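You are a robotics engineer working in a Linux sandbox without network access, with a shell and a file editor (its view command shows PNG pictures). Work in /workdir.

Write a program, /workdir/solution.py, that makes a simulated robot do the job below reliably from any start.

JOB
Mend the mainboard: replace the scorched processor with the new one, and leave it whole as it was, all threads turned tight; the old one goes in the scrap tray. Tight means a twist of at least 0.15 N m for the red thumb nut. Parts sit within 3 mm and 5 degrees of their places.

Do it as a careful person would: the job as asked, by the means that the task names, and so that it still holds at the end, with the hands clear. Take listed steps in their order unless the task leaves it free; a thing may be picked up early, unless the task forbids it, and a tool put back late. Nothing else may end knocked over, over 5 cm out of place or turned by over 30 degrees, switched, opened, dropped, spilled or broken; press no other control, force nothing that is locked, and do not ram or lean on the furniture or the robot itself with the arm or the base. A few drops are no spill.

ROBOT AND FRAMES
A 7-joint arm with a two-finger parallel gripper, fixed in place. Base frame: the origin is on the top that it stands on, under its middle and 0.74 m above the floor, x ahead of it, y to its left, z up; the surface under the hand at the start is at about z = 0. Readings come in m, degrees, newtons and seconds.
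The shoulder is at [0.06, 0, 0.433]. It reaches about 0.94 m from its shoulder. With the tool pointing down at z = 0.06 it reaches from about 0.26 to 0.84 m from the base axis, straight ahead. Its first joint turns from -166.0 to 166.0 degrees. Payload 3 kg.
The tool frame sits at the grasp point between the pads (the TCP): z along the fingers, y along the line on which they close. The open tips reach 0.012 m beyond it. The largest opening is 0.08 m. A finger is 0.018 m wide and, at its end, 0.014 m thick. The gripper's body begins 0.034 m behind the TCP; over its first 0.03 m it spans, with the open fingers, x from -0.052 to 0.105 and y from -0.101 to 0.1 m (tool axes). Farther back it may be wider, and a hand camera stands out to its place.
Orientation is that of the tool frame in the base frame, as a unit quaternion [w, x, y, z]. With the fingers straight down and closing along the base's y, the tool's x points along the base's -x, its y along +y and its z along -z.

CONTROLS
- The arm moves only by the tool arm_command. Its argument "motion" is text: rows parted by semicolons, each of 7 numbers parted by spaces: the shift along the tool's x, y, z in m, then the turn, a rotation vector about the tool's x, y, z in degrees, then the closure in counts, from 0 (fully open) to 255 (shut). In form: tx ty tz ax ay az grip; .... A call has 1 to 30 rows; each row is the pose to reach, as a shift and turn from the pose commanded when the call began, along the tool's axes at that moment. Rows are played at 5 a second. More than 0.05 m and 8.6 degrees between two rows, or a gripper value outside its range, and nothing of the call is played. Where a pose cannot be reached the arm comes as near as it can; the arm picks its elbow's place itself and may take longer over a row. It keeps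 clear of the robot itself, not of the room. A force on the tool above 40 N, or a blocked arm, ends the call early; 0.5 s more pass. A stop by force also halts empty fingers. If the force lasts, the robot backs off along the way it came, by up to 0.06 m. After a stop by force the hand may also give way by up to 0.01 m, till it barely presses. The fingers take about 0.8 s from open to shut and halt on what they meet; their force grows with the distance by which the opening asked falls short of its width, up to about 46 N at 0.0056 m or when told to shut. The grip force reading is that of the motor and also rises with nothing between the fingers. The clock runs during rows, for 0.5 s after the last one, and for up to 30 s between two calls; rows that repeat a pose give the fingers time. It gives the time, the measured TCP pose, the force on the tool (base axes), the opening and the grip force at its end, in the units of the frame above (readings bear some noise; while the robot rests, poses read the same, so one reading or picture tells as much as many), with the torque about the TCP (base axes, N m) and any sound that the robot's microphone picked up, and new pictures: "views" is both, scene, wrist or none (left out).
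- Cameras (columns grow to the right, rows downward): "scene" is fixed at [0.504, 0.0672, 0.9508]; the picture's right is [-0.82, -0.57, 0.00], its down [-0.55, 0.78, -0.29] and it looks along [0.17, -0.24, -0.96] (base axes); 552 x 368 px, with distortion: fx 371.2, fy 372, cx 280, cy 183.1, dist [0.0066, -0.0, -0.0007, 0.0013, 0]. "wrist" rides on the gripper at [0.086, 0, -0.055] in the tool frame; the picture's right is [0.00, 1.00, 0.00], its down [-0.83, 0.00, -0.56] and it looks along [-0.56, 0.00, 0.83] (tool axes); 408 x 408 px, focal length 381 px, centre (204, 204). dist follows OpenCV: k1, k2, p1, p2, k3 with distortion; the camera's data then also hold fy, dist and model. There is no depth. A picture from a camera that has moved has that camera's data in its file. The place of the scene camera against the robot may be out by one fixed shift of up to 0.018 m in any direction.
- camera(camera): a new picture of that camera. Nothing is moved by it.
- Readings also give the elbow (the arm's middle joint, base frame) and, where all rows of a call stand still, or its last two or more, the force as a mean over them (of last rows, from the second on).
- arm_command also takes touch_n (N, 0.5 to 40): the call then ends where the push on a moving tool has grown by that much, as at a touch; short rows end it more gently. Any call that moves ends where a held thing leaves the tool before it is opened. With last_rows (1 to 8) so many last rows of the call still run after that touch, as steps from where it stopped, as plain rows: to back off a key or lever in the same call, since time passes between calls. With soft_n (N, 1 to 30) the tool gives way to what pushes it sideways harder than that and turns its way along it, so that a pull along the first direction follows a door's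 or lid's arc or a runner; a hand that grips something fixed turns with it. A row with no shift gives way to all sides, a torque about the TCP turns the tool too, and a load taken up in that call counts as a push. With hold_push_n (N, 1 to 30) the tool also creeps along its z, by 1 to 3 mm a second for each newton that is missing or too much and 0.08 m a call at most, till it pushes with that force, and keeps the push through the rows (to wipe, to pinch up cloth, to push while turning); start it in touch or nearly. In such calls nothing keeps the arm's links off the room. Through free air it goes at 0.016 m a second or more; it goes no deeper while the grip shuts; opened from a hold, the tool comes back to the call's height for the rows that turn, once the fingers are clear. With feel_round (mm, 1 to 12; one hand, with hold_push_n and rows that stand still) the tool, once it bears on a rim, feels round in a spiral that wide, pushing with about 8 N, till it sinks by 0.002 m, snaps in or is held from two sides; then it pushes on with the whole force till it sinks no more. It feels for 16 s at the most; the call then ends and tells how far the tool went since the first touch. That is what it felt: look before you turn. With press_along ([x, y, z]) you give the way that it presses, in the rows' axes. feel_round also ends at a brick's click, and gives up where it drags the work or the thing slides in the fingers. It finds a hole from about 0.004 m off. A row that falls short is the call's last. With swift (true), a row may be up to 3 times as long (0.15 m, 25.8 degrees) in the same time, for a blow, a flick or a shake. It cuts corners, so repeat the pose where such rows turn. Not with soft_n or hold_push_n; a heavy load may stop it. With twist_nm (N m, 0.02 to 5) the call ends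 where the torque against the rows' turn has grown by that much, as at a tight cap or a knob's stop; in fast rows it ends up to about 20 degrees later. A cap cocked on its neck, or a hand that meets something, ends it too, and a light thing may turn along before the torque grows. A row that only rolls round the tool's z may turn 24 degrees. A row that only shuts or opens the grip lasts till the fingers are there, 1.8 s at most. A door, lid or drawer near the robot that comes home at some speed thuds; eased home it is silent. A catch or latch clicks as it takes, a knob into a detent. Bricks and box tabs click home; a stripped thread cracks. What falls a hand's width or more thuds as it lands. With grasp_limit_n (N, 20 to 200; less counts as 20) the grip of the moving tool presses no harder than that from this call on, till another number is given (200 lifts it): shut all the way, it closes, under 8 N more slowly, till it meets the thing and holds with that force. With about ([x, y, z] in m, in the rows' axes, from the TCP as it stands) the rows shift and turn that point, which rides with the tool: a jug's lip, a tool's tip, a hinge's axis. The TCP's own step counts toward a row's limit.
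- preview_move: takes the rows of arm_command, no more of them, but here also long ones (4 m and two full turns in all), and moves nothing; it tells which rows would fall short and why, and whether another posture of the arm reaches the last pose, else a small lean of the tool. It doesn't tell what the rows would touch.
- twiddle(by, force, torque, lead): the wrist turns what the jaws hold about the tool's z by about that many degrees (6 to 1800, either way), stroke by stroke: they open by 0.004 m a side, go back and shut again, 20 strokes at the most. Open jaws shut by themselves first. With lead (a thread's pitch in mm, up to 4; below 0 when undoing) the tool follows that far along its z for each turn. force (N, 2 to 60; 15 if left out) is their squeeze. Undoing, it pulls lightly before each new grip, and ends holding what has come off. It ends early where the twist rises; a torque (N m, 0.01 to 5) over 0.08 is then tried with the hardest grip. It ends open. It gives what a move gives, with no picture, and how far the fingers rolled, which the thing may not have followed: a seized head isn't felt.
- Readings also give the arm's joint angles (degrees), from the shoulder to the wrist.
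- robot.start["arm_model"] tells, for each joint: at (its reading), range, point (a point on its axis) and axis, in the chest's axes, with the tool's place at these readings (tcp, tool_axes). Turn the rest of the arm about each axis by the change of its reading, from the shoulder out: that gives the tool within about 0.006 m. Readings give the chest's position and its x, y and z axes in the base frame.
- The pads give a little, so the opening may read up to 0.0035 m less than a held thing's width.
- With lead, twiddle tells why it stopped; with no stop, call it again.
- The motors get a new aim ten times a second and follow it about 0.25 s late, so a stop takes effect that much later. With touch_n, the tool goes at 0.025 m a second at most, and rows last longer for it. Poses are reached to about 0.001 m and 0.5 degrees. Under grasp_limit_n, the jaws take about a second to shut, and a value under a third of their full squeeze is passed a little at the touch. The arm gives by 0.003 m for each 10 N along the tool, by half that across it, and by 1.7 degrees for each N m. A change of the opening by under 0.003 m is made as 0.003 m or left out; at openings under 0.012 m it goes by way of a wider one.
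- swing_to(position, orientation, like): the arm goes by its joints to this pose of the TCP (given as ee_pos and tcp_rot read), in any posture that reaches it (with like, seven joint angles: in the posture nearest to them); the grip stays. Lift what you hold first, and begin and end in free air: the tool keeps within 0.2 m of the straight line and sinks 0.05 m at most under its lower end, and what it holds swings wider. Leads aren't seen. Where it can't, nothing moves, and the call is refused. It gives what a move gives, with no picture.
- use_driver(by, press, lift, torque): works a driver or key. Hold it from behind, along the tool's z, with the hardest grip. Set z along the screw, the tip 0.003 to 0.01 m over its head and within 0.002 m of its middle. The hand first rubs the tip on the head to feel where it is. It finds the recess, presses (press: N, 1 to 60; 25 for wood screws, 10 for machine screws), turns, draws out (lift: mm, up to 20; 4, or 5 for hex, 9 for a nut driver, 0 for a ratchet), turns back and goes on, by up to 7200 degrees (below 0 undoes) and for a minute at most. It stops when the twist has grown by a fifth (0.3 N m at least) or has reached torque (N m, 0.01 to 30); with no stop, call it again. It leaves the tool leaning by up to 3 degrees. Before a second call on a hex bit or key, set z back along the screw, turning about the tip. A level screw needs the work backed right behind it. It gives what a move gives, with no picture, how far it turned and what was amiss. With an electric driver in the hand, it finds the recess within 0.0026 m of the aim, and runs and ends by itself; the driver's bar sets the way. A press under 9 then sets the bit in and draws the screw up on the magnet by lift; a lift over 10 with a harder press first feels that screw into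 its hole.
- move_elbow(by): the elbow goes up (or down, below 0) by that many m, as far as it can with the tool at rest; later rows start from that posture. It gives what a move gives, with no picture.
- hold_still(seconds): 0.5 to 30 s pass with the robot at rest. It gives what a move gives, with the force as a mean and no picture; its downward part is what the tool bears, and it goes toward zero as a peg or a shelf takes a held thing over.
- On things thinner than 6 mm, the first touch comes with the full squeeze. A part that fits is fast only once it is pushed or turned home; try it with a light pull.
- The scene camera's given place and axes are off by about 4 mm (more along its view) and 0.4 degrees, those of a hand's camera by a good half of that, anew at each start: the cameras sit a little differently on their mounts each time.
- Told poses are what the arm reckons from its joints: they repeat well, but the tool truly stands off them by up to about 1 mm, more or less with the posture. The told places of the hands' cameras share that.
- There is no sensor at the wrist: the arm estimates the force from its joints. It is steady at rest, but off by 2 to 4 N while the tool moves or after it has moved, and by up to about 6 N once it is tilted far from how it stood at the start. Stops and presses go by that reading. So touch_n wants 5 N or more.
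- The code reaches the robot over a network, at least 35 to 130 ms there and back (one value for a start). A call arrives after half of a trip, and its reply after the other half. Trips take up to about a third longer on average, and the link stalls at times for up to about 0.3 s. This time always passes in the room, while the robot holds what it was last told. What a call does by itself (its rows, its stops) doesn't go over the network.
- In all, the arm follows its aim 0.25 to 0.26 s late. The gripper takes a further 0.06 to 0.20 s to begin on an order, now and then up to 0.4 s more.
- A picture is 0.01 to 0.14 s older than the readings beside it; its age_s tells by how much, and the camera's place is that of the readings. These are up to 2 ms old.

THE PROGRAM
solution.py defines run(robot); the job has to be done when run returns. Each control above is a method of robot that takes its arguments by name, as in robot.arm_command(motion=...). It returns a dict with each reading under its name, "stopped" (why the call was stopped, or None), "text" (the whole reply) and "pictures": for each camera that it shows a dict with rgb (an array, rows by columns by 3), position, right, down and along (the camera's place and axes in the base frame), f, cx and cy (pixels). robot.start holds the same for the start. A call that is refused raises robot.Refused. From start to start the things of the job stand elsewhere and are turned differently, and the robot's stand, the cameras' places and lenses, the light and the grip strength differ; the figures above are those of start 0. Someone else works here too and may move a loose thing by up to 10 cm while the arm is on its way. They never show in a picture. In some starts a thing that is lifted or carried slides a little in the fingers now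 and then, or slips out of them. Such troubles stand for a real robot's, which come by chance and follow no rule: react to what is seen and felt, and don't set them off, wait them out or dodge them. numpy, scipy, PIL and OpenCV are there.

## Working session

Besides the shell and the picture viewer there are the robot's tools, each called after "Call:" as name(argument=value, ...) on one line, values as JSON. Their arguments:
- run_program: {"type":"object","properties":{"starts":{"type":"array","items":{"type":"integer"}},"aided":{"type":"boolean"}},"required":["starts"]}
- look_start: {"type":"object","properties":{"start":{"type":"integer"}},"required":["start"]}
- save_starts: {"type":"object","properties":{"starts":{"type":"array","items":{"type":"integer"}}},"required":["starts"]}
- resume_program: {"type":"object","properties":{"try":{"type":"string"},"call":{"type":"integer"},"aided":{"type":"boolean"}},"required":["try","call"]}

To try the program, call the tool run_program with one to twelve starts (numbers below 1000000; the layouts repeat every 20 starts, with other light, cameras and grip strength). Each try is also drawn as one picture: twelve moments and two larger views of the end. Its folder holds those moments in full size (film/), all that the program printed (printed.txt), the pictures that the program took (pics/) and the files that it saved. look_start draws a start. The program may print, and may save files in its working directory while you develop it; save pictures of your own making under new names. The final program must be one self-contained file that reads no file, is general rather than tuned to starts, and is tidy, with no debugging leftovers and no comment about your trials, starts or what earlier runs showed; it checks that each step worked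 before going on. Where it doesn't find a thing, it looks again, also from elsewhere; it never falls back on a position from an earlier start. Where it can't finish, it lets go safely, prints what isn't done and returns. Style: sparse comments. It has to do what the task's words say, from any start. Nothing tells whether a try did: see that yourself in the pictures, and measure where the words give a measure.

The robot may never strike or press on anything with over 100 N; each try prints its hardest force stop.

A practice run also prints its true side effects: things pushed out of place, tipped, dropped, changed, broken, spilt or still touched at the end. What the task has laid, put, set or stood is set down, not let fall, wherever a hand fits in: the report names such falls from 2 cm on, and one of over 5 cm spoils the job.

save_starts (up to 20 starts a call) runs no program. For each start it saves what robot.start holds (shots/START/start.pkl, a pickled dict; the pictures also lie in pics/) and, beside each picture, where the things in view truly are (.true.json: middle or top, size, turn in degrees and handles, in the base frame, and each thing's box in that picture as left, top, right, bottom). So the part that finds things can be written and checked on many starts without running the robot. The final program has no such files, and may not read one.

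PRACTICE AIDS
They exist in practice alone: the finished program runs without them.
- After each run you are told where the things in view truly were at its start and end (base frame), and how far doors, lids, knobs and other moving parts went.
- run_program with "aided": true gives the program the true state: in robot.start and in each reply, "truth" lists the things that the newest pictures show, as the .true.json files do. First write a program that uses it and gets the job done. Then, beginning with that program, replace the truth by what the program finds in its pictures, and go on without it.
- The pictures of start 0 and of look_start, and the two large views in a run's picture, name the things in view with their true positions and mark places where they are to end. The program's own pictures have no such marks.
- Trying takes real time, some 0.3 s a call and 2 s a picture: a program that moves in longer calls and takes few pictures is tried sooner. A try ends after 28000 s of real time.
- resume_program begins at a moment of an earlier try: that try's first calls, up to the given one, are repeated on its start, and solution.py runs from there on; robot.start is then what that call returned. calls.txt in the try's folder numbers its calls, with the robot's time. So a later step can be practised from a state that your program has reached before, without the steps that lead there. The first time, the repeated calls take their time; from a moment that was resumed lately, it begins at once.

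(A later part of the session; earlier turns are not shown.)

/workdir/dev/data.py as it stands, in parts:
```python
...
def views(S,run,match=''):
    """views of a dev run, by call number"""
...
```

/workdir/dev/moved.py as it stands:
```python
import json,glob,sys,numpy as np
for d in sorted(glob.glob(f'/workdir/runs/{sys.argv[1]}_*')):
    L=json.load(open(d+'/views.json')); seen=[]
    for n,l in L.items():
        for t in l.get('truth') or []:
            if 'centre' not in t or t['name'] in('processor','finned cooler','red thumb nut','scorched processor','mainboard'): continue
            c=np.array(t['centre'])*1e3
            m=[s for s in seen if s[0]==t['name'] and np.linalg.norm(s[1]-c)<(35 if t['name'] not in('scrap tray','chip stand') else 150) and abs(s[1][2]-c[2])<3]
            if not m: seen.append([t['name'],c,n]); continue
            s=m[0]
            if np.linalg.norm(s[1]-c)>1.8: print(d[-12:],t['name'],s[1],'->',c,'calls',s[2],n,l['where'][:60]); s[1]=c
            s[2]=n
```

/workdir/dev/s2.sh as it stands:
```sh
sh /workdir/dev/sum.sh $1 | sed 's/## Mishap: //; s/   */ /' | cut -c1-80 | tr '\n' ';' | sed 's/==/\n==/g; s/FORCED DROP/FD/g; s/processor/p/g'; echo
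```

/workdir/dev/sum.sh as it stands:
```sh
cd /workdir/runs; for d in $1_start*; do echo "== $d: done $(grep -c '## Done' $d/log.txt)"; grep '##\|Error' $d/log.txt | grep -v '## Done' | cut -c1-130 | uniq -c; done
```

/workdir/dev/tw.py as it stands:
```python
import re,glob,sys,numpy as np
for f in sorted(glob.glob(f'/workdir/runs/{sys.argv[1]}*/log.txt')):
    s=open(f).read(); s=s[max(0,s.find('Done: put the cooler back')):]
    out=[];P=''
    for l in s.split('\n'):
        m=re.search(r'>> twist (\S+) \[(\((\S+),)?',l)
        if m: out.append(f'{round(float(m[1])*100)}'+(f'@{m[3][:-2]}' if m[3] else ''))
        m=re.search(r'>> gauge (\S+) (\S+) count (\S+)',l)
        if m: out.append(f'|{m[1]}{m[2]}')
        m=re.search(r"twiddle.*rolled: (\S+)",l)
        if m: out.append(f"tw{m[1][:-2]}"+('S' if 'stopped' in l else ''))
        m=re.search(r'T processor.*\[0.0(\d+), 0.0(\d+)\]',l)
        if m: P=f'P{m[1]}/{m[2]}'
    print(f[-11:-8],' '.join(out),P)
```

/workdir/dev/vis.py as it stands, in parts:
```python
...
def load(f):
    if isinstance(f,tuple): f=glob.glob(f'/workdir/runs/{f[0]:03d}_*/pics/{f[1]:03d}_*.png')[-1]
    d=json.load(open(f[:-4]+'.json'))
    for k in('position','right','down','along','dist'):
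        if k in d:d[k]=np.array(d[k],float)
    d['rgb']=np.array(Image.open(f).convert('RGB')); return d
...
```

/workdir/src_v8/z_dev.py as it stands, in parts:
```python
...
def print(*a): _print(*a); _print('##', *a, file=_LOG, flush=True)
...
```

Call:
run_program(starts=[240,241,242,243,244,245,246,247,248,249,250,251], aided=true)

```text
start 240: the program ran to its end; ended at 1218 s after 355 calls; force stops 0; side effects: none; picture: runs/031_start240/film.png
truly, at the start (base frame, m): processor middle [0.725, -0.085, 0.018], turned 180.0 degrees; finned cooler middle [0.63, -0.253, 0.04], turned -180.0 degrees; red thumb nut middle [0.68, -0.253, 0.051], turned -180.0 degrees; red thumb nut middle [0.58, -0.253, 0.051], turned -180.0 degrees; scrap tray top [0.527, -0.094, 0.004], turned -158.0 degrees; scrap tray middle [0.527, -0.094, 0.011], turned -158.0 degrees; cartridge fuse middle [0.37, -0.119, 0.011], turned -180.0 degrees; chip stand middle [0.725, -0.085, 0.008], turned 180.0 degrees; fuse rest middle [0.37, -0.14, 0.005], turned 180.0 degrees; cartridge fuse middle [0.37, -0.163, 0.011], turned -180.0 degrees; mainboard middle [0.63, -0.245, 0.02], turned -180.0 degrees; ring choke middle [0.3, -0.175, 0.007], turned -180.0 degrees; white triac carton middle [0.835, -0.12, 0.009], turned -90.0 degrees; triac module middle [0.235, -0.115, 0.017], turned 180.0 degrees; triac module middle [0.235, -0.175, 0.017], turned 180.0 degrees
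truly, at the end (base frame, m): finned cooler middle [0.631, -0.254, 0.04], turned 179.0 degrees; red thumb nut middle [0.68, -0.254, 0.051], turned -12.0 degrees; red thumb nut middle [0.58, -0.253, 0.05], turned -17.0 degrees; scorched processor middle [0.528, -0.094, 0.007], turned -158.0 degrees; scrap tray top [0.526, -0.094, 0.004], turned -158.0 degrees; mainboard middle [0.63, -0.245, 0.02], turned 180.0 degrees; scrap tray middle [0.526, -0.094, 0.011], turned -158.0 degrees; chip stand middle [0.725, -0.085, 0.008], turned -180.0 degrees; orange fuse carton middle [0.835, -0.25, 0.009], turned -90.0 degrees; leaflet middle [0.66, -0.539, 0.133], turned 180.0 degrees; white triac carton middle [0.835, -0.12, 0.009], turned -90.0 degrees; fuse rest middle [0.37, -0.14, 0.005], turned 180.0 degrees; cartridge fuse middle [0.37, -0.119, 0.011], turned -180.0 degrees; blue mailer right inner wall middle [0.929, -0.159, 0.002], turned to 0.0 degrees (shut 90.0, open 0.0); dimmer cover middle [0.297, -0.345, 0.041], turned 180.0 degrees; ring choke middle [0.3, -0.115, 0.007], turned -180.0 degrees
truly, parts that move: blue mailer right inner wall turns from 90 (shut) to 0 (open) degrees: 0 at the start, 0 to 0 on the way, 0 at the end; blue mailer right back ear turns from 90 (shut) to 0 (open) degrees: 0 at the start, 0 to 0 on the way, 0 at the end; blue mailer right outer wall turns from 90 (shut) to 0 (open) degrees: -0 at the start, -0 to -0 on the way, -0 at the end; blue mailer right front ear turns from 90 (shut) to 0 (open) degrees: -0 at the start, -0 to -0 on the way, -0 at the end

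start 241: the program ran to its end; ended at 1209 s after 365 calls; force stops 0; side effects: none; picture: runs/031_start241/film.png
truly, at the start (base frame, m): processor middle [0.675, -0.085, 0.018], turned 180.0 degrees; finned cooler middle [0.58, -0.253, 0.04], turned -180.0 degrees; red thumb nut middle [0.63, -0.253, 0.051], turned -180.0 degrees; red thumb nut middle [0.53, -0.253, 0.051], turned -180.0 degrees; scrap tray top [0.496, -0.099, 0.004], turned -93.0 degrees; dimmer cover middle [0.247, -0.345, 0.041], turned 180.0 degrees; orange relay middle [0.185, -0.227, 0.014], turned 180.0 degrees; leaflet middle [0.015, -0.539, 0.133], turned 180.0 degrees; ring choke middle [0.25, -0.175, 0.007], turned 180.0 degrees; cartridge fuse middle [0.32, -0.163, 0.011], turned -180.0 degrees; triac module middle [0.185, -0.175, 0.017], turned 180.0 degrees; cross screwdriver middle [0.015, -0.4, 0.015], turned -180.0 degrees; fuse rest middle [0.32, -0.14, 0.005], turned 180.0 degrees; leaflet middle [0.61, -0.539, 0.133], turned 180.0 degrees; screw rack middle [0.015, -0.347, 0.006], turned 180.0 degrees; cartridge fuse middle [0.32, -0.119, 0.011], turned -180.0 degrees
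truly, at the end (base frame, m): finned cooler middle [0.578, -0.256, 0.04], turned 178.0 degrees; red thumb nut middle [0.628, -0.257, 0.051], turned 12.0 degrees; red thumb nut middle [0.528, -0.254, 0.05], turned -49.0 degrees; scorched processor middle [0.497, -0.098, 0.007], turned -93.0 degrees; scrap tray top [0.496, -0.097, 0.004], turned -93.0 degrees; mainboard middle [0.579, -0.248, 0.02], turned 179.0 degrees; scrap tray middle [0.496, -0.097, 0.011], turned -93.0 degrees; chip stand middle [0.675, -0.085, 0.008], turned 180.0 degrees; orange fuse carton middle [0.785, -0.25, 0.009], turned -90.0 degrees; leaflet middle [0.61, -0.539, 0.133], turned 180.0 degrees; white triac carton middle [0.785, -0.12, 0.009], turned -90.0 degrees; cartridge fuse middle [0.32, -0.163, 0.011], turned -180.0 degrees; fuse rest middle [0.32, -0.14, 0.005], turned 180.0 degrees; cartridge fuse middle [0.32, -0.119, 0.011], turned -180.0 degrees; dimmer cover middle [0.247, -0.345, 0.041], turned 180.0 degrees; blue mailer right inner wall middle [0.879, -0.159, 0.002], turned to 0.0 degrees (shut 90.0, open 0.0)
truly, parts that move: blue mailer right inner wall turns from 90 (shut) to 0 (open) degrees: 0 at the start, 0 to 0 on the way, 0 at the end; blue mailer right wall top turns from 90 (shut) to 0 (open) degrees: 0 at the start, 0 to 0 on the way, 0 at the end; blue mailer right back ear turns from 90 (shut) to 0 (open) degrees: 0 at the start, 0 to 0 on the way, 0 at the end; blue mailer right outer wall turns from 90 (shut) to 0 (open) degrees: -0 at the start, -0 to -0 on the way, -0 at the end; blue mailer right front ear turns from 90 (shut) to 0 (open) degrees: -0 at the start, -0 to -0 on the way, -0 at the end; blue mailer right lid wing turns from 90 (shut) to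 0 (open) degrees: 0 at the start, 0 to 0 on the way, 0 at the end

start 242: the program ran to its end; ended at 1374 s after 414 calls; force stops 0; side effects: none; picture: runs/031_start242/film.png
truly, at the start (base frame, m): processor middle [0.725, -0.085, 0.018], turned 180.0 degrees; finned cooler middle [0.63, -0.253, 0.04], turned -180.0 degrees; red thumb nut middle [0.68, -0.253, 0.051], turned -180.0 degrees; red thumb nut middle [0.58, -0.253, 0.051], turned -180.0 degrees; scrap tray top [0.545, -0.093, 0.004], turned 95.0 degrees; dimmer cover middle [0.297, -0.345, 0.041], turned 180.0 degrees; leaflet middle [0.065, -0.539, 0.133], turned 180.0 degrees; orange relay middle [0.235, -0.227, 0.014], turned 180.0 degrees; cross screwdriver middle [0.065, -0.4, 0.015], turned -180.0 degrees; screw rack middle [0.065, -0.347, 0.006], turned 180.0 degrees; triac module middle [0.235, -0.175, 0.017], turned 180.0 degrees; ring choke middle [0.3, -0.175, 0.007], turned -180.0 degrees; cartridge fuse middle [0.37, -0.163, 0.011], turned -180.0 degrees; leaflet middle [0.66, -0.539, 0.133], turned 180.0 degrees; fuse rest middle [0.37, -0.14, 0.005], turned 180.0 degrees
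truly, at the end (base frame, m): finned cooler middle [0.631, -0.255, 0.04], turned -179.0 degrees; red thumb nut middle [0.68, -0.255, 0.051], turned -18.0 degrees; red thumb nut middle [0.58, -0.255, 0.05], turned -92.0 degrees; scorched processor middle [0.545, -0.092, 0.007], turned -85.0 degrees; scrap tray top [0.544, -0.093, 0.004], turned 95.0 degrees; mainboard middle [0.63, -0.247, 0.02], turned -180.0 degrees; scrap tray middle [0.544, -0.093, 0.011], turned 95.0 degrees; chip stand middle [0.725, -0.085, 0.008], turned -180.0 degrees; orange fuse carton middle [0.835, -0.25, 0.009], turned -90.0 degrees; leaflet middle [0.66, -0.539, 0.133], turned 180.0 degrees; white triac carton middle [0.835, -0.12, 0.009], turned -90.0 degrees; fuse rest middle [0.37, -0.14, 0.005], turned 180.0 degrees; cartridge fuse middle [0.37, -0.119, 0.011], turned -180.0 degrees; blue mailer right inner wall middle [0.929, -0.159, 0.002], turned to 0.0 degrees (shut 90.0, open 0.0); dimmer cover middle [0.297, -0.345, 0.041], turned 180.0 degrees; blue mailer right wall top middle [0.962, -0.159, 0.002], turned to 0.0 degrees (shut 90.0, open 0.0)
truly, parts that move: blue mailer right inner wall turns from 90 (shut) to 0 (open) degrees: 0 at the start, 0 to 0 on the way, 0 at the end; blue mailer right lid wing turns from 90 (shut) to 0 (open) degrees: 0 at the start, 0 to 0 on the way, 0 at the end; blue mailer right wall top turns from 90 (shut) to 0 (open) degrees: 0 at the start, 0 to 0 on the way, 0 at the end; blue mailer right back ear turns from 90 (shut) to 0 (open) degrees: 0 at the start, 0 to 0 on the way, 0 at the end; blue mailer right outer wall turns from 90 (shut) to 0 (open) degrees: -0 at the start, -0 to -0 on the way, -0 at the end; blue mailer right front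 ear turns from 90 (shut) to 0 (open) degrees: -0 at the start, -0 to -0 on the way, -0 at the end

start 243: the program ran to its end; ended at 1233 s after 361 calls; force stops 0; side effects: none; picture: runs/031_start243/film.png
truly, at the start (base frame, m): processor middle [0.625, -0.135, 0.018], turned 180.0 degrees; finned cooler middle [0.53, -0.303, 0.04], turned -180.0 degrees; red thumb nut middle [0.58, -0.303, 0.051], turned -180.0 degrees; red thumb nut middle [0.48, -0.303, 0.051], turned -180.0 degrees; scrap tray top [0.503, -0.105, 0.004], turned -178.0 degrees; cartridge fuse middle [0.27, -0.213, 0.011], turned -180.0 degrees; mainboard middle [0.53, -0.295, 0.02], turned -180.0 degrees; fuse rest middle [0.27, -0.19, 0.005], turned 180.0 degrees; cartridge fuse middle [0.27, -0.169, 0.011], turned -180.0 degrees; dimmer cover middle [0.197, -0.395, 0.041], turned 180.0 degrees; ring choke middle [0.2, -0.225, 0.007], turned -180.0 degrees; scrap tray middle [0.503, -0.105, 0.011], turned -178.0 degrees; ring choke middle [0.2, -0.165, 0.007], turned -180.0 degrees; triac module middle [0.135, -0.225, 0.017], turned 180.0 degrees; triac module middle [0.135, -0.165, 0.017], turned 180.0 degrees; chip stand middle [0.625, -0.135, 0.008], turned 180.0 degrees
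truly, at the end (base frame, m): finned cooler middle [0.529, -0.301, 0.04], turned 179.0 degrees; red thumb nut middle [0.578, -0.302, 0.051], turned -35.0 degrees; red thumb nut middle [0.478, -0.3, 0.05], turned -44.0 degrees; scorched processor middle [0.503, -0.105, 0.007], turned -178.0 degrees; scrap tray top [0.503, -0.105, 0.004], turned -178.0 degrees; mainboard middle [0.528, -0.293, 0.02], turned 179.0 degrees; chip stand middle [0.625, -0.135, 0.008], turned 180.0 degrees; scrap tray middle [0.503, -0.105, 0.011], turned -178.0 degrees; orange fuse carton middle [0.735, -0.3, 0.009], turned -90.0 degrees; leaflet middle [0.56, -0.589, 0.133], turned 180.0 degrees; white triac carton middle [0.735, -0.17, 0.009], turned -90.0 degrees; cartridge fuse middle [0.27, -0.213, 0.011], turned -180.0 degrees; fuse rest middle [0.27, -0.19, 0.005], turned 180.0 degrees; cartridge fuse middle [0.27, -0.169, 0.011], turned -180.0 degrees; blue mailer right inner wall middle [0.829, -0.209, 0.002], turned to 0.0 degrees (shut 90.0, open 0.0); dimmer cover middle [0.197, -0.395, 0.041], turned 180.0 degrees
truly, parts that move: blue mailer right inner wall turns from 90 (shut) to 0 (open) degrees: 0 at the start, 0 to 0 on the way, 0 at the end; blue mailer right wall top turns from 90 (shut) to 0 (open) degrees: 0 at the start, 0 to 0 on the way, 0 at the end; blue mailer right back ear turns from 90 (shut) to 0 (open) degrees: 0 at the start, 0 to 0 on the way, 0 at the end; blue mailer right outer wall turns from 90 (shut) to 0 (open) degrees: -0 at the start, -0 to -0 on the way, -0 at the end; blue mailer right lid wing turns from 90 (shut) to 0 (open) degrees: 0 at the start, 0 to 0 on the way, 0 at the end; blue mailer right front ear turns from 90 (shut) to 0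 (open) degrees: -0 at the start, -0 to -0 on the way, -0 at the end

start 244: the program ran to its end; ended at 1182 s after 329 calls; force stops 0; side effects: none; picture: runs/031_start244/film.png
truly, at the start (base frame, m): processor middle [0.675, -0.085, 0.018], turned 180.0 degrees; finned cooler middle [0.58, -0.253, 0.04], turned -180.0 degrees; red thumb nut middle [0.63, -0.253, 0.051], turned -180.0 degrees; red thumb nut middle [0.53, -0.253, 0.051], turned -180.0 degrees; scrap tray top [0.51, -0.09, 0.004], turned 78.0 degrees; dimmer cover middle [0.247, -0.345, 0.041], turned 180.0 degrees; leaflet middle [0.015, -0.539, 0.133], turned 180.0 degrees; cross screwdriver middle [0.015, -0.4, 0.015], turned -180.0 degrees; orange relay middle [0.185, -0.227, 0.014], turned 180.0 degrees; screw rack middle [0.015, -0.347, 0.006], turned 180.0 degrees; triac module middle [0.185, -0.175, 0.017], turned 180.0 degrees; ring choke middle [0.25, -0.175, 0.007], turned -180.0 degrees; cartridge fuse middle [0.32, -0.163, 0.011], turned -180.0 degrees; leaflet middle [0.61, -0.539, 0.133], turned 180.0 degrees; fuse rest middle [0.32, -0.14, 0.005], turned 180.0 degrees; dimmer chassis middle [0.015, -0.206, 0.029], turned 180.0 degrees
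truly, at the end (base frame, m): finned cooler middle [0.58, -0.253, 0.04], turned 179.0 degrees; red thumb nut middle [0.629, -0.253, 0.051], turned -18.0 degrees; red thumb nut middle [0.529, -0.251, 0.05], turned -38.0 degrees; scorched processor middle [0.511, -0.091, 0.007], turned -102.0 degrees; scrap tray top [0.511, -0.091, 0.004], turned 78.0 degrees; mainboard middle [0.579, -0.244, 0.02], turned 179.0 degrees; scrap tray middle [0.511, -0.091, 0.011], turned 78.0 degrees; chip stand middle [0.675, -0.085, 0.008], turned -180.0 degrees; orange fuse carton middle [0.785, -0.25, 0.009], turned -90.0 degrees; leaflet middle [0.61, -0.539, 0.133], turned 180.0 degrees; white triac carton middle [0.785, -0.12, 0.009], turned -90.0 degrees; cartridge fuse middle [0.32, -0.163, 0.011], turned -180.0 degrees; fuse rest middle [0.32, -0.14, 0.005], turned 180.0 degrees; cartridge fuse middle [0.32, -0.119, 0.011], turned -180.0 degrees; blue mailer right inner wall middle [0.879, -0.159, 0.002], turned to 0.0 degrees (shut 90.0, open 0.0); dimmer cover middle [0.247, -0.345, 0.041], turned 180.0 degrees
truly, parts that move: blue mailer right inner wall turns from 90 (shut) to 0 (open) degrees: 0 at the start, 0 to 0 on the way, 0 at the end; blue mailer right wall top turns from 90 (shut) to 0 (open) degrees: 0 at the start, 0 to 0 on the way, 0 at the end; blue mailer right outer wall turns from 90 (shut) to 0 (open) degrees: -0 at the start, -0 to -0 on the way, -0 at the end; blue mailer right back ear turns from 90 (shut) to 0 (open) degrees: 0 at the start, 0 to 0 on the way, 0 at the end; blue mailer right front ear turns from 90 (shut) to 0 (open) degrees: -0 at the start, -0 to -0 on the way, -0 at the end; blue mailer right lid wing turns from 90 (shut) to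 0 (open) degrees: 0 at the start, 0 to 0 on the way, 0 at the end

start 245: the program ran to its end; ended at 1248 s after 343 calls; force stops 0; side effects: none; picture: runs/031_start245/film.png
truly, at the start (base frame, m): processor middle [0.725, -0.085, 0.018], turned 180.0 degrees; finned cooler middle [0.63, -0.253, 0.04], turned -180.0 degrees; red thumb nut middle [0.68, -0.253, 0.051], turned -180.0 degrees; red thumb nut middle [0.58, -0.253, 0.051], turned -180.0 degrees; scrap tray top [0.578, -0.079, 0.004], turned -179.0 degrees; dimmer cover middle [0.297, -0.345, 0.041], turned 180.0 degrees; orange relay middle [0.235, -0.227, 0.014], turned 180.0 degrees; ring choke middle [0.3, -0.175, 0.007], turned -180.0 degrees; triac module middle [0.235, -0.175, 0.017], turned 180.0 degrees; cartridge fuse middle [0.37, -0.163, 0.011], turned -180.0 degrees; fuse rest middle [0.37, -0.14, 0.005], turned 180.0 degrees; cartridge fuse middle [0.37, -0.119, 0.011], turned -180.0 degrees; ring choke middle [0.3, -0.115, 0.007], turned -180.0 degrees; triac module middle [0.235, -0.115, 0.017], turned 180.0 degrees; cross screwdriver middle [0.065, -0.4, 0.015], turned -180.0 degrees; screw rack middle [0.065, -0.347, 0.006], turned 180.0 degrees
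truly, at the end (base frame, m): finned cooler middle [0.63, -0.254, 0.04], turned 178.0 degrees; red thumb nut middle [0.679, -0.255, 0.051], turned -23.0 degrees; red thumb nut middle [0.579, -0.252, 0.05], turned -67.0 degrees; scorched processor middle [0.579, -0.078, 0.007], turned 1.0 degrees; scrap tray top [0.578, -0.079, 0.004], turned -179.0 degrees; mainboard middle [0.629, -0.245, 0.02], turned 179.0 degrees; scrap tray middle [0.578, -0.079, 0.011], turned -179.0 degrees; chip stand middle [0.725, -0.085, 0.008], turned 180.0 degrees; orange fuse carton middle [0.835, -0.25, 0.009], turned -90.0 degrees; leaflet middle [0.66, -0.539, 0.133], turned 180.0 degrees; white triac carton middle [0.835, -0.12, 0.009], turned -90.0 degrees; blue mailer right inner wall middle [0.929, -0.159, 0.002], turned to 0.0 degrees (shut 90.0, open 0.0); dimmer cover middle [0.297, -0.345, 0.041], turned 180.0 degrees; blue mailer right wall top middle [0.962, -0.159, 0.002], turned to 0.0 degrees (shut 90.0, open 0.0)
truly, parts that move: blue mailer right inner wall turns from 90 (shut) to 0 (open) degrees: 0 at the start, 0 to 0 on the way, 0 at the end; blue mailer right wall top turns from 90 (shut) to 0 (open) degrees: 0 at the start, 0 to 0 on the way, 0 at the end; blue mailer right back ear turns from 90 (shut) to 0 (open) degrees: 0 at the start, 0 to 0 on the way, 0 at the end; blue mailer right lid wing turns from 90 (shut) to 0 (open) degrees: 0 at the start, 0 to 0 on the way, 0 at the end; blue mailer right outer wall turns from 90 (shut) to 0 (open) degrees: -0 at the start, -0 to -0 on the way, -0 at the end; blue mailer right front ear turns from 90 (shut) to 0 (open) degrees: -0 at the start, -0 to -0 on the way, -0 at the end

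start 246: the program ran to its end; ended at 1174 s after 338 calls; force stops 0; side effects: none; picture: runs/031_start246/film.png
truly, at the start (base frame, m): processor middle [0.625, -0.085, 0.018], turned 180.0 degrees; finned cooler middle [0.53, -0.253, 0.04], turned -180.0 degrees; red thumb nut middle [0.58, -0.253, 0.051], turned -180.0 degrees; red thumb nut middle [0.48, -0.253, 0.051], turned -180.0 degrees; scrap tray top [0.518, -0.076, 0.004], turned -14.0 degrees; dimmer cover middle [0.197, -0.345, 0.041], turned 180.0 degrees; orange relay middle [0.135, -0.227, 0.014], turned 180.0 degrees; cartridge fuse middle [0.27, -0.163, 0.011], turned -180.0 degrees; ring choke middle [0.2, -0.175, 0.007], turned -180.0 degrees; triac module middle [0.135, -0.175, 0.017], turned 180.0 degrees; fuse rest middle [0.27, -0.14, 0.005], turned 180.0 degrees; cartridge fuse middle [0.27, -0.119, 0.011], turned -180.0 degrees; ring choke middle [0.2, -0.115, 0.007], turned -180.0 degrees; triac module middle [0.135, -0.115, 0.017], turned 180.0 degrees; cross screwdriver middle [-0.035, -0.4, 0.015], turned -180.0 degrees; mainboard middle [0.53, -0.245, 0.02], turned -180.0 degrees
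truly, at the end (base frame, m): finned cooler middle [0.53, -0.248, 0.04], turned 180.0 degrees; red thumb nut middle [0.579, -0.249, 0.051], turned -2.0 degrees; red thumb nut middle [0.479, -0.248, 0.05], turned -38.0 degrees; scorched processor middle [0.52, -0.069, 0.007], turned -14.0 degrees; scrap tray top [0.516, -0.075, 0.004], turned -14.0 degrees; mainboard middle [0.53, -0.24, 0.02], turned 180.0 degrees; scrap tray middle [0.516, -0.075, 0.011], turned -14.0 degrees; chip stand middle [0.625, -0.085, 0.008], turned 180.0 degrees; orange fuse carton middle [0.735, -0.25, 0.009], turned -90.0 degrees; leaflet middle [0.56, -0.539, 0.133], turned 180.0 degrees; white triac carton middle [0.735, -0.12, 0.009], turned -90.0 degrees; cartridge fuse middle [0.27, -0.163, 0.011], turned -180.0 degrees; fuse rest middle [0.27, -0.14, 0.005], turned 180.0 degrees; cartridge fuse middle [0.27, -0.119, 0.011], turned -180.0 degrees; blue mailer right inner wall middle [0.829, -0.159, 0.002], turned to 0.0 degrees (shut 90.0, open 0.0); dimmer cover middle [0.197, -0.345, 0.041], turned 180.0 degrees
truly, parts that move: blue mailer right inner wall turns from 90 (shut) to 0 (open) degrees: 0 at the start, 0 to 0 on the way, 0 at the end; blue mailer right wall top turns from 90 (shut) to 0 (open) degrees: 0 at the start, 0 to 0 on the way, 0 at the end; blue mailer right back ear turns from 90 (shut) to 0 (open) degrees: 0 at the start, 0 to 0 on the way, 0 at the end; blue mailer right outer wall turns from 90 (shut) to 0 (open) degrees: -0 at the start, -0 to -0 on the way, -0 at the end; blue mailer right lid wing turns from 90 (shut) to 0 (open) degrees: 0 at the start, 0 to 0 on the way, 0 at the end; blue mailer right front ear turns from 90 (shut) to 0 (open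) degrees: -0 at the start, -0 to -0 on the way, -0 at the end

start 247: the program ran to its end; ended at 1239 s after 360 calls; force stops 0; side effects: none; picture: runs/031_start247/film.png
truly, at the start (base frame, m): processor middle [0.675, -0.085, 0.018], turned 180.0 degrees; finned cooler middle [0.58, -0.253, 0.04], turned -180.0 degrees; red thumb nut middle [0.63, -0.253, 0.051], turned -180.0 degrees; red thumb nut middle [0.53, -0.253, 0.051], turned -180.0 degrees; scrap tray top [0.566, -0.08, 0.004], turned -173.0 degrees; scrap tray middle [0.566, -0.08, 0.011], turned -173.0 degrees
truly, at the end (base frame, m): finned cooler middle [0.577, -0.253, 0.04], turned 179.0 degrees; red thumb nut middle [0.627, -0.254, 0.051], turned -18.0 degrees; red thumb nut middle [0.527, -0.251, 0.05], turned -33.0 degrees; scorched processor middle [0.566, -0.081, 0.007], turned -173.0 degrees; scrap tray top [0.567, -0.08, 0.004], turned -173.0 degrees; mainboard middle [0.578, -0.244, 0.02], turned 178.0 degrees; scrap tray middle [0.567, -0.08, 0.011], turned -173.0 degrees; chip stand middle [0.675, -0.085, 0.008], turned -180.0 degrees; leaflet middle [0.61, -0.539, 0.133], turned 180.0 degrees; white triac carton middle [0.785, -0.12, 0.009], turned -90.0 degrees; blue mailer right inner wall middle [0.879, -0.159, 0.002], turned to 0.0 degrees (shut 90.0, open 0.0); dimmer cover middle [0.247, -0.345, 0.041], turned 180.0 degrees; blue mailer right wall top middle [0.912, -0.159, 0.002], turned to 0.0 degrees (shut 90.0, open 0.0)
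truly, parts that move: blue mailer right inner wall turns from 90 (shut) to 0 (open) degrees: 0 at the start, 0 to 0 on the way, 0 at the end; blue mailer right wall top turns from 90 (shut) to 0 (open) degrees: 0 at the start, 0 to 0 on the way, 0 at the end; blue mailer right back ear turns from 90 (shut) to 0 (open) degrees: 0 at the start, 0 to 0 on the way, 0 at the end; blue mailer right outer wall turns from 90 (shut) to 0 (open) degrees: -0 at the start, -0 to -0 on the way, -0 at the end; blue mailer right lid wing turns from 90 (shut) to 0 (open) degrees: 0 at the start, 0 to 0 on the way, 0 at the end; blue mailer right front ear turns from 90 (shut) to 0 (open) degrees: -0 at the start, -0 to -0 on the way, -0 at the end

start 248: the program ran to its end; ended at 1177 s after 342 calls; force stops 0; side effects: none; picture: runs/031_start248/film.png
truly, at the start (base frame, m): processor middle [0.625, -0.135, 0.018], turned 180.0 degrees; finned cooler middle [0.53, -0.303, 0.04], turned -180.0 degrees; red thumb nut middle [0.58, -0.303, 0.051], turned -180.0 degrees; red thumb nut middle [0.48, -0.303, 0.051], turned -180.0 degrees; scrap tray top [0.44, -0.144, 0.004], turned 2.0 degrees; dimmer cover middle [0.197, -0.395, 0.041], turned 180.0 degrees; orange relay middle [0.135, -0.277, 0.014], turned 180.0 degrees; leaflet middle [-0.035, -0.589, 0.133], turned 180.0 degrees; cross screwdriver middle [-0.035, -0.45, 0.015], turned -180.0 degrees; triac module middle [0.135, -0.225, 0.017], turned 180.0 degrees; ring choke middle [0.2, -0.225, 0.007], turned -180.0 degrees; cartridge fuse middle [0.27, -0.213, 0.011], turned -180.0 degrees; screw rack middle [-0.035, -0.397, 0.006], turned 180.0 degrees; fuse rest middle [0.27, -0.19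, 0.005], turned 180.0 degrees; triac module middle [0.135, -0.165, 0.017], turned 180.0 degrees; ring choke middle [0.2, -0.165, 0.007], turned -180.0 degrees
truly, at the end (base frame, m): finned cooler middle [0.531, -0.302, 0.04], turned 180.0 degrees; red thumb nut middle [0.58, -0.302, 0.051], turned -43.0 degrees; red thumb nut middle [0.48, -0.301, 0.05], turned -51.0 degrees; scorched processor middle [0.439, -0.145, 0.007], turned -178.0 degrees; scrap tray top [0.44, -0.144, 0.004], turned 2.0 degrees; mainboard middle [0.53, -0.294, 0.02], turned 179.0 degrees; scrap tray middle [0.44, -0.144, 0.011], turned 2.0 degrees; chip stand middle [0.625, -0.135, 0.008], turned 180.0 degrees; orange fuse carton middle [0.735, -0.3, 0.009], turned -90.0 degrees; leaflet middle [0.558, -0.591, 0.133], turned -180.0 degrees; white triac carton middle [0.735, -0.17, 0.009], turned -90.0 degrees; cartridge fuse middle [0.27, -0.213, 0.011], turned -180.0 degrees; fuse rest middle [0.27, -0.19, 0.005], turned 180.0 degrees; cartridge fuse middle [0.27, -0.169, 0.011], turned -180.0 degrees; blue mailer right inner wall middle [0.829, -0.209, 0.002], turned to 0.0 degrees (shut 90.0, open 0.0); dimmer cover middle [0.197, -0.395, 0.041], turned 180.0 degrees
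truly, parts that move: blue mailer right inner wall turns from 90 (shut) to 0 (open) degrees: 0 at the start, 0 to 0 on the way, 0 at the end; blue mailer right lid wing turns from 90 (shut) to 0 (open) degrees: 0 at the start, 0 to 0 on the way, 0 at the end; blue mailer right wall top turns from 90 (shut) to 0 (open) degrees: 0 at the start, 0 to 0 on the way, 0 at the end; blue mailer right back ear turns from 90 (shut) to 0 (open) degrees: 0 at the start, 0 to 0 on the way, 0 at the end; blue mailer right outer wall turns from 90 (shut) to 0 (open) degrees: -0 at the start, -0 to -0 on the way, -0 at the end; blue mailer right front ear turns from 90 (shut) to 0 (open) degrees: -0 at the start, -0 to -0 on the way, -0 at the end

start 249: the program ran to its end; ended at 1228 s after 340 calls; force stops 0; side effects: none; picture: runs/031_start249/film.png
truly, at the start (base frame, m): processor middle [0.725, -0.085, 0.018], turned 180.0 degrees; finned cooler middle [0.63, -0.253, 0.04], turned -180.0 degrees; red thumb nut middle [0.68, -0.253, 0.051], turned -180.0 degrees; red thumb nut middle [0.58, -0.253, 0.051], turned -180.0 degrees; scrap tray top [0.567, -0.075, 0.004], turned -126.0 degrees; scrap tray middle [0.567, -0.075, 0.011], turned -126.0 degrees; cartridge fuse middle [0.37, -0.119, 0.011], turned -180.0 degrees; fuse rest middle [0.37, -0.14, 0.005], turned 180.0 degrees; ring choke middle [0.3, -0.115, 0.007], turned -180.0 degrees; cartridge fuse middle [0.37, -0.163, 0.011], turned -180.0 degrees; triac module middle [0.235, -0.115, 0.017], turned 180.0 degrees; chip stand middle [0.725, -0.085, 0.008], turned 180.0 degrees; ring choke middle [0.3, -0.175, 0.007], turned -180.0 degrees
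truly, at the end (base frame, m): finned cooler middle [0.628, -0.249, 0.04], turned 179.0 degrees; red thumb nut middle [0.677, -0.25, 0.051], turned -4.0 degrees; red thumb nut middle [0.577, -0.247, 0.05], turned -169.0 degrees; scorched processor middle [0.567, -0.075, 0.007], turned -126.0 degrees; scrap tray top [0.567, -0.075, 0.004], turned -126.0 degrees; mainboard middle [0.627, -0.241, 0.02], turned 179.0 degrees; scrap tray middle [0.567, -0.075, 0.011], turned -126.0 degrees; chip stand middle [0.725, -0.085, 0.008], turned -180.0 degrees; orange fuse carton middle [0.835, -0.25, 0.009], turned -90.0 degrees; leaflet middle [0.66, -0.539, 0.133], turned 180.0 degrees; white triac carton middle [0.835, -0.12, 0.009], turned -90.0 degrees; cartridge fuse middle [0.37, -0.163, 0.011], turned -180.0 degrees; fuse rest middle [0.37, -0.14, 0.005], turned 180.0 degrees; cartridge fuse middle [0.37, -0.119, 0.011], turned -180.0 degrees; blue mailer right inner wall middle [0.929, -0.159, 0.002], turned to 0.0 degrees (shut 90.0, open 0.0); dimmer cover middle [0.297, -0.345, 0.041], turned 180.0 degrees
truly, parts that move: blue mailer right inner wall turns from 90 (shut) to 0 (open) degrees: 0 at the start, 0 to 0 on the way, 0 at the end; blue mailer right wall top turns from 90 (shut) to 0 (open) degrees: 0 at the start, 0 to 0 on the way, 0 at the end; blue mailer right outer wall turns from 90 (shut) to 0 (open) degrees: -0 at the start, -0 to -0 on the way, -0 at the end; blue mailer right back ear turns from 90 (shut) to 0 (open) degrees: 0 at the start, 0 to 0 on the way, 0 at the end; blue mailer right lid wing turns from 90 (shut) to 0 (open) degrees: 0 at the start, 0 to 0 on the way, 0 at the end; blue mailer right front ear turns from 90 (shut) to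 0 (open) degrees: -0 at the start, -0 to -0 on the way, -0 at the end

start 250: the program ran to its end; ended at 1180 s after 342 calls; force stops 0; side effects: none; picture: runs/031_start250/film.png
truly, at the start (base frame, m): processor middle [0.575, -0.085, 0.018], turned 180.0 degrees; finned cooler middle [0.48, -0.253, 0.04], turned -180.0 degrees; red thumb nut middle [0.53, -0.253, 0.051], turned -180.0 degrees; red thumb nut middle [0.43, -0.253, 0.051], turned -180.0 degrees; scrap tray top [0.416, -0.091, 0.004], turned -125.0 degrees; mainboard middle [0.48, -0.245, 0.02], turned -180.0 degrees; scrap tray middle [0.416, -0.091, 0.011], turned -125.0 degrees; leaflet middle [0.51, -0.539, 0.133], turned 180.0 degrees; chip stand middle [0.575, -0.085, 0.008], turned 180.0 degrees; orange fuse carton middle [0.685, -0.25, 0.009], turned -90.0 degrees; cartridge fuse middle [0.22, -0.163, 0.011], turned -180.0 degrees; fuse rest middle [0.22, -0.14, 0.005], turned 180.0 degrees; cartridge fuse middle [0.22, -0.119, 0.011], turned -180.0 degrees; white triac carton middle [0.685, -0.12, 0.009], turned -90.0 degrees; dimmer cover middle [0.147, -0.345, 0.041], turned 180.0 degrees; ring choke middle [0.15, -0.175, 0.007], turned -180.0 degrees
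truly, at the end (base frame, m): finned cooler middle [0.48, -0.254, 0.04], turned 179.0 degrees; red thumb nut middle [0.53, -0.255, 0.051], turned -25.0 degrees; red thumb nut middle [0.43, -0.252, 0.05], turned -28.0 degrees; scorched processor middle [0.423, -0.095, 0.007], turned -125.0 degrees; scrap tray top [0.416, -0.091, 0.004], turned -125.0 degrees; mainboard middle [0.481, -0.246, 0.02], turned 178.0 degrees; scrap tray middle [0.416, -0.091, 0.011], turned -125.0 degrees; chip stand middle [0.575, -0.085, 0.008], turned -180.0 degrees; orange fuse carton middle [0.685, -0.25, 0.009], turned -90.0 degrees; leaflet middle [0.51, -0.539, 0.133], turned 180.0 degrees; white triac carton middle [0.685, -0.12, 0.009], turned -90.0 degrees; cartridge fuse middle [0.22, -0.163, 0.011], turned -180.0 degrees; fuse rest middle [0.22, -0.14, 0.005], turned 180.0 degrees; cartridge fuse middle [0.22, -0.119, 0.011], turned -180.0 degrees; blue mailer right inner wall middle [0.779, -0.159, 0.002], turned to 0.0 degrees (shut 90.0, open 0.0); dimmer cover middle [0.147, -0.345, 0.041], turned 180.0 degrees
truly, parts that move: blue mailer right inner wall turns from 90 (shut) to 0 (open) degrees: 0 at the start, 0 to 0 on the way, 0 at the end; blue mailer right wall top turns from 90 (shut) to 0 (open) degrees: 0 at the start, 0 to 0 on the way, 0 at the end; blue mailer right outer wall turns from 90 (shut) to 0 (open) degrees: -0 at the start, -0 to -0 on the way, -0 at the end

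start 251: the program ran to its end; ended at 1346 s after 455 calls; force stops 0; side effects: none; picture: runs/031_start251/film.png
truly, at the start (base frame, m): processor middle [0.725, -0.185, 0.018], turned 180.0 degrees; finned cooler middle [0.63, -0.353, 0.04], turned -180.0 degrees; red thumb nut middle [0.68, -0.353, 0.051], turned -180.0 degrees; red thumb nut middle [0.58, -0.353, 0.051], turned -180.0 degrees; scrap tray top [0.523, -0.178, 0.004], turned 167.0 degrees; ring choke middle [0.3, -0.275, 0.007], turned -180.0 degrees; cartridge fuse middle [0.37, -0.263, 0.011], turned -180.0 degrees; ring choke middle [0.3, -0.215, 0.007], turned -180.0 degrees; cartridge fuse middle [0.37, -0.219, 0.011], turned -180.0 degrees; fuse rest middle [0.37, -0.24, 0.005], turned 180.0 degrees; dimmer cover middle [0.297, -0.445, 0.041], turned 180.0 degrees; scrap tray middle [0.523, -0.178, 0.011], turned 167.0 degrees
truly, at the end (base frame, m): finned cooler middle [0.63, -0.356, 0.04], turned 179.0 degrees; red thumb nut middle [0.679, -0.357, 0.051], turned 138.0 degrees; red thumb nut middle [0.579, -0.356, 0.05], turned -45.0 degrees; mainboard middle [0.629, -0.348, 0.02], turned 179.0 degrees; chip stand middle [0.725, -0.185, 0.008], turned -180.0 degrees; scrap tray middle [0.523, -0.177, 0.011], turned 167.0 degrees; leaflet middle [0.66, -0.639, 0.133], turned 180.0 degrees; white triac carton middle [0.835, -0.22, 0.009], turned -90.0 degrees; dimmer cover middle [0.297, -0.445, 0.041], turned 180.0 degrees; blue mailer right inner wall middle [0.929, -0.259, 0.002], turned to 0.0 degrees (shut 90.0, open 0.0); blue mailer right wall top middle [0.962, -0.259, 0.002], turned to 0.0 degrees (shut 90.0, open 0.0)
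truly, parts that move: blue mailer right inner wall turns from 90 (shut) to 0 (open) degrees: 0 at the start, 0 to 0 on the way, 0 at the end; blue mailer right wall top turns from 90 (shut) to 0 (open) degrees: 0 at the start, 0 to 0 on the way, 0 at the end; blue mailer right lid wing turns from 90 (shut) to 0 (open) degrees: 0 at the start, 0 to 0 on the way, 0 at the end; blue mailer right back ear turns from 90 (shut) to 0 (open) degrees: 0 at the start, 0 to 0 on the way, 0 at the end; blue mailer right outer wall turns from 90 (shut) to 0 (open) degrees: -0 at the start, -0 to -0 on the way, -0 at the end; blue mailer right front ear turns from 90 (shut) to 0 (open) degrees: -0 at the start, -0 to -0 on the way, -0 at the end
```

```bash
cd /workdir/dev && python tw.py 031; sh s2.sh 031; python moved.py 031
```

```text
240 |f2170 tw1070 |f1041 tw1039 |f60 |s2154 tw1060 |s1149 tw881 |s247 tw184 |s39 |f64 0@50 16@-4 7@-14 19@-15 |s73 31@1 26@-6 |f-0 12@-16 20@-16 24@-16 |s56 18@-9 3@-10 5@-10 12@-11 -6@-11 20@-12 |f15 |s30 P22/27
241 |f2192 tw1070 |f1088 tw709 |f366 tw337 |f41 |s2173 tw1060 |s1032 tw1046 |s90 |f26 4@18 13@-35 30@-42 10@-45 11@-46 27@-47 |s10 16@33 -7@21 26@17 |f-61 13@-48 24@-48 22@-48 |s-4 31@13 27@12 |f-79 |s-76 P22/27
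242 |f2172 tw1070 |f1035 tw590 |f469 tw445 |f71 |s2200 tw1060 |s1165 tw1060 |s58 |f84 1@-24 40@-79 38@-91 |s68 28@-1 21@-13 |f7 4@-91 18@-92 23@-92 |s-1 23@-16 37@-18 |f-27 |s4 P22/27
243 |f2117 tw901 |f1255 tw901 |f290 tw298 |f92 |s2093 tw1070 |s1013 tw1025 |s-0 |f21 -2@45 22@-14 19@-42 |s26 22@-10 26@-29 |f-53 15@-42 1@-43 13@-43 12@-43 24@-44 |s216 20@-34 17@-35 |f-48 |s-55 P22/27
244 |f2157 tw1070 |f1122 tw1049 |f94 |s2204 tw819 |s1354 tw881 |s478 tw424 |s24 |f49 -1@21 21@-26 35@-36 |s-22 25@-1 24@-13 |f-17 26@-37 26@-37 |s-8 1@-17 21@-17 30@-18 |f-9 |s7 P22/27
245 |f2171 tw1070 |f1108 tw890 |f241 tw165 |f84 |s2195 tw640 |s1544 tw940 |s583 tw542 |s26 |f40 3@-8 30@-57 32@-65 |s44 28@-2 18@-16 |f-0 27@-65 26@-66 |s32 44@-20 34@-23 |f28 |s-6 P22/27
246 |f2169 tw1080 |f1006 tw1025 |f80 |s2180 tw1070 |s1186 tw891 |s199 tw168 |s72 |f63 4@30 23@-27 16@-36 |s50 16@15 12@3 29@0 |f-31 6@-37 17@-37 31@-38 |s9 30@-1 22@-2 |f-36 |s31 P22/27
247 |f2231 tw1070 |f1174 tw891 |f212 tw174 |f28 |s2253 tw881 |s1381 tw1060 |s243 tw201 |s94 |f49 11@-2 15@-29 12@-30 19@-31 |s102 16@-9 10@-11 -14@-13 24@-15 |f-35 22@-32 13@-32 19@-32 |s88 34@-17 16@-18 |f40 |s59 P22/27
248 |f2207 tw1080 |f1061 tw900 |f240 tw147 |f25 |s2162 tw1070 |s1076 tw1043 |s79 |f68 5@-1 15@-44 29@-50 |s27 12@-26 19@-35 23@-38 |f-35 20@-50 23@-51 |s-14 14@-41 20@-42 6@-43 35@-43 |f-14 |s10 P22/27
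249 |f2180 tw410 |f1814 tw1070 |f624 tw637 |f50 |s2141 tw1060 |s1113 tw1054 |s41 |f47 9@-105 1@-160 24@-166 29@-168 |s35 27@16 17@2 |f1 21@-169 16@-170 |s-32 22@-2 24@-4 |f-14 |s5 P22/27
250 |f2262 tw1080 |f1196 tw960 |f196 tw112 |f6 |s2202 tw1070 |s1097 tw1051 |s60 |f60 14@-1 30@-23 25@-27 |s35 20@-6 13@-19 35@-22 |f-2 15@-27 17@-28 |s12 11@-23 25@-24 30@-25 |f6 |s9 P22/27
251 |f2159 tw1060 |f1041 tw1046 |f13 |s2276 tw871 |s1350 tw1050 |s312 tw225 |s49 |f58 -1@18 40@-30 -8@-36 6@-37 11@-39 6@-40 |s64 16@148 27@145 |f21 21@-40 9@-41 25@-41 |s62 -18@142 5@141 16@141 11@140 -2@139 24@139 |f-3 7@-42 13@-42 17@-43 14@-43 14@-43 3@-44 |f-29 16@-44 4@-44 31@-45 |f-16 |s46 P22/27

== 031_start240: done 11;
== 031_start241: done 11; 1 the part slipped out of the fingers;
== 031_start242: done 11;
== 031_start243: done 11; 1 the part slipped out of the fingers;
== 031_start244: done 11;
== 031_start245: done 11;
== 031_start246: done 11;
== 031_start247: done 11;
== 031_start248: done 11;
== 031_start249: done 11;
== 031_start250: done 11;
== 031_start251: done 11;
031_start241 scrap tray [496. -99.  11.] -> [496. -97.  11.] calls 123 131 scrap_old>in_tray>locate>measure>view
031_start246 scrap tray [518. -76.  11.] -> [516. -75.  11.] calls 124 132 scrap_old>in_tray>locate>measure>view
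```

View /workdir/runs/031_start246/film.png

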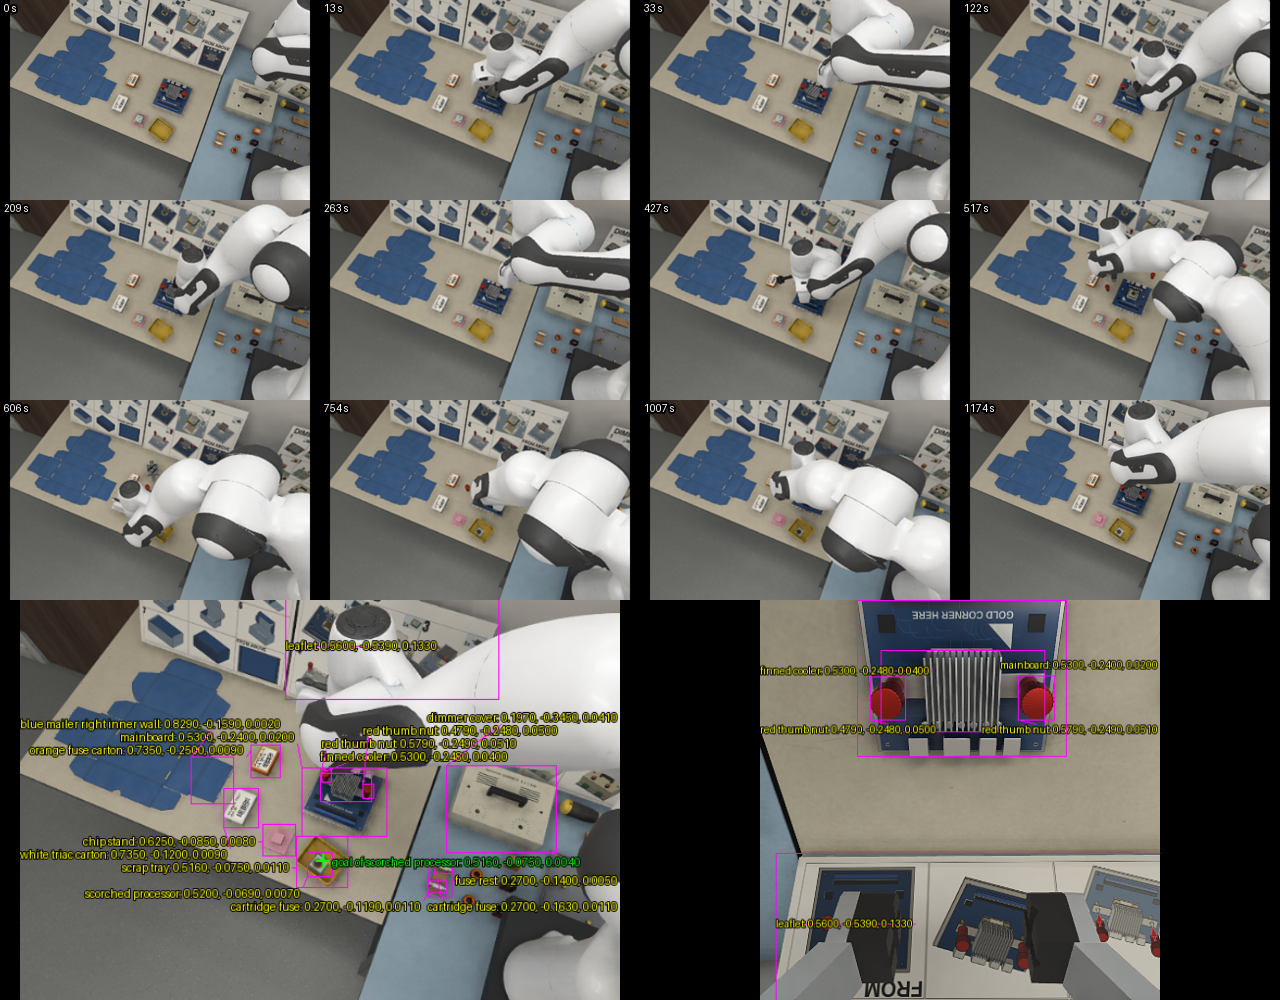

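```bash
cd /workdir/dev && grep "T scorched" ../runs/031_start251/log.txt | tail -3; python - <<'E'
import json
v=json.load(open('/workdir/runs/031_start248/views.json'))
last={}
for n,x in v.items():
    for t in x.get('truth') or []:
        if t['name']=='leaflet' and t['centre'][0]>0.3:
            k=(tuple(t['centre']),t['yaw'])
            if k!=last.get('l'): print(n,x['where'],k)
            last['l']=k; last['n']=n
print(last)
E
for s in 240 246 248 251; do grep "wring>grasp" ../runs/031_start$s/log.txt | head -2 | cut -c1-200; done; cat moved.py
```

```text
      T scorched processor [ 522. -179.   53.] -13.0 0 [0.05, 0.056]
      T scorched processor [ 523. -179.   46.] -13.0 0 [0.043, 0.048]
      T scorched processor [ 522. -178.    7.] -13.0 0 [0.004, 0.009]
7 survey>view ((0.558, -0.591, 0.133), -180.0)
{'l': ((0.558, -0.591, 0.133), -180.0), 'n': '341'}
249 t1075 tighten>nip_up_both>nip_up>wring>grasp {'grasp_limit_n': 200} [ 579.7 -253.9   68.7] y6.1 tl0.4 F[1.8, 1.2, -1.1] Tz0.1 w20.7/41.2 q3,7 -0,-32 
254 t1081 tighten>nip_up_both>nip_up>wring>grasp {'grasp_limit_n': 200} [ 579.6 -253.7   68.1] y6.5 tl0.2 F[1.4, -1.0, 0.4] Tz-0.08 w21.0/41.1 q3,7 0,-32 
252 t1057 tighten>nip_up_both>nip_up>wring>grasp {'grasp_limit_n': 200} [ 480.2 -250.3   68.1] y2.3 tl0.2 F[1.0, -2.3, 1.2] Tz0.32 w20.7/39.6 q3,7 -1,-36 
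257 t1063 tighten>nip_up_both>nip_up>wring>grasp {'grasp_limit_n': 200} [ 480.3 -250.5   67.9] y2.5 tl0.1 F[-0.4, -1.1, -0.6] Tz0.13 w21.1/39.7 q3,7 -1,-36 
251 t1057 tighten>nip_up_both>nip_up>wring>grasp {'grasp_limit_n': 200} [ 480.7 -301.4   68.3] y-2.2 tl0.2 F[-0.9, -1.7, 0.1] Tz0.03 w20.8/42.5 q3,7 -2,-38 
256 t1062 tighten>nip_up_both>nip_up>wring>grasp {'grasp_limit_n': 200} [ 480.4 -301.4   68.3] y-2.1 tl0.2 F[-0.5, -0.2, 0.0] Tz0.02 w20.6/42.2 q3,7 -2,-37 
280 t1130 tighten>nip_up_both>nip_up>wring>grasp {'grasp_limit_n': 200} [ 580.4 -354.6   68.6] y-1.5 tl0.1 F[-0.5, -1.1, 1.0] Tz0.19 w20.9/46.2 q3,7 -1,-34 
285 t1136 tighten>nip_up_both>nip_up>wring>grasp {'grasp_limit_n': 200} [ 579.6 -354.6   68.4] y-1.7 tl0.3 F[0.9, -1.7, 0.4] Tz-0.01 w20.7/46.1 q3,7 -1,-34 
import json,glob,sys,numpy as np
for d in sorted(glob.glob(f'/workdir/runs/{sys.argv[1]}_*')):
    L=json.load(open(d+'/views.json')); seen=[]
    for n,l in L.items():
        for t in l.get('truth') or []:
            if 'centre' not in t or t['name'] in('processor','finned cooler','red thumb nut','scorched processor','mainboard'): continue
            c=np.array(t['centre'])*1e3
            m=[s for s in seen if s[0]==t['name'] and np.linalg.norm(s[1]-c)<(35 if t['name'] not in('scrap tray','chip stand') else 150) and abs(s[1][2]-c[2])<3]
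            if not m: seen.append([t['name'],c,n]); continue
            s=m[0]
            if np.linalg.norm(s[1]-c)>1.8: print(d[-12:],t['name'],s[1],'->',c,'calls',s[2],n,l['where'][:60]); s[1]=c
            s[2]=n
```

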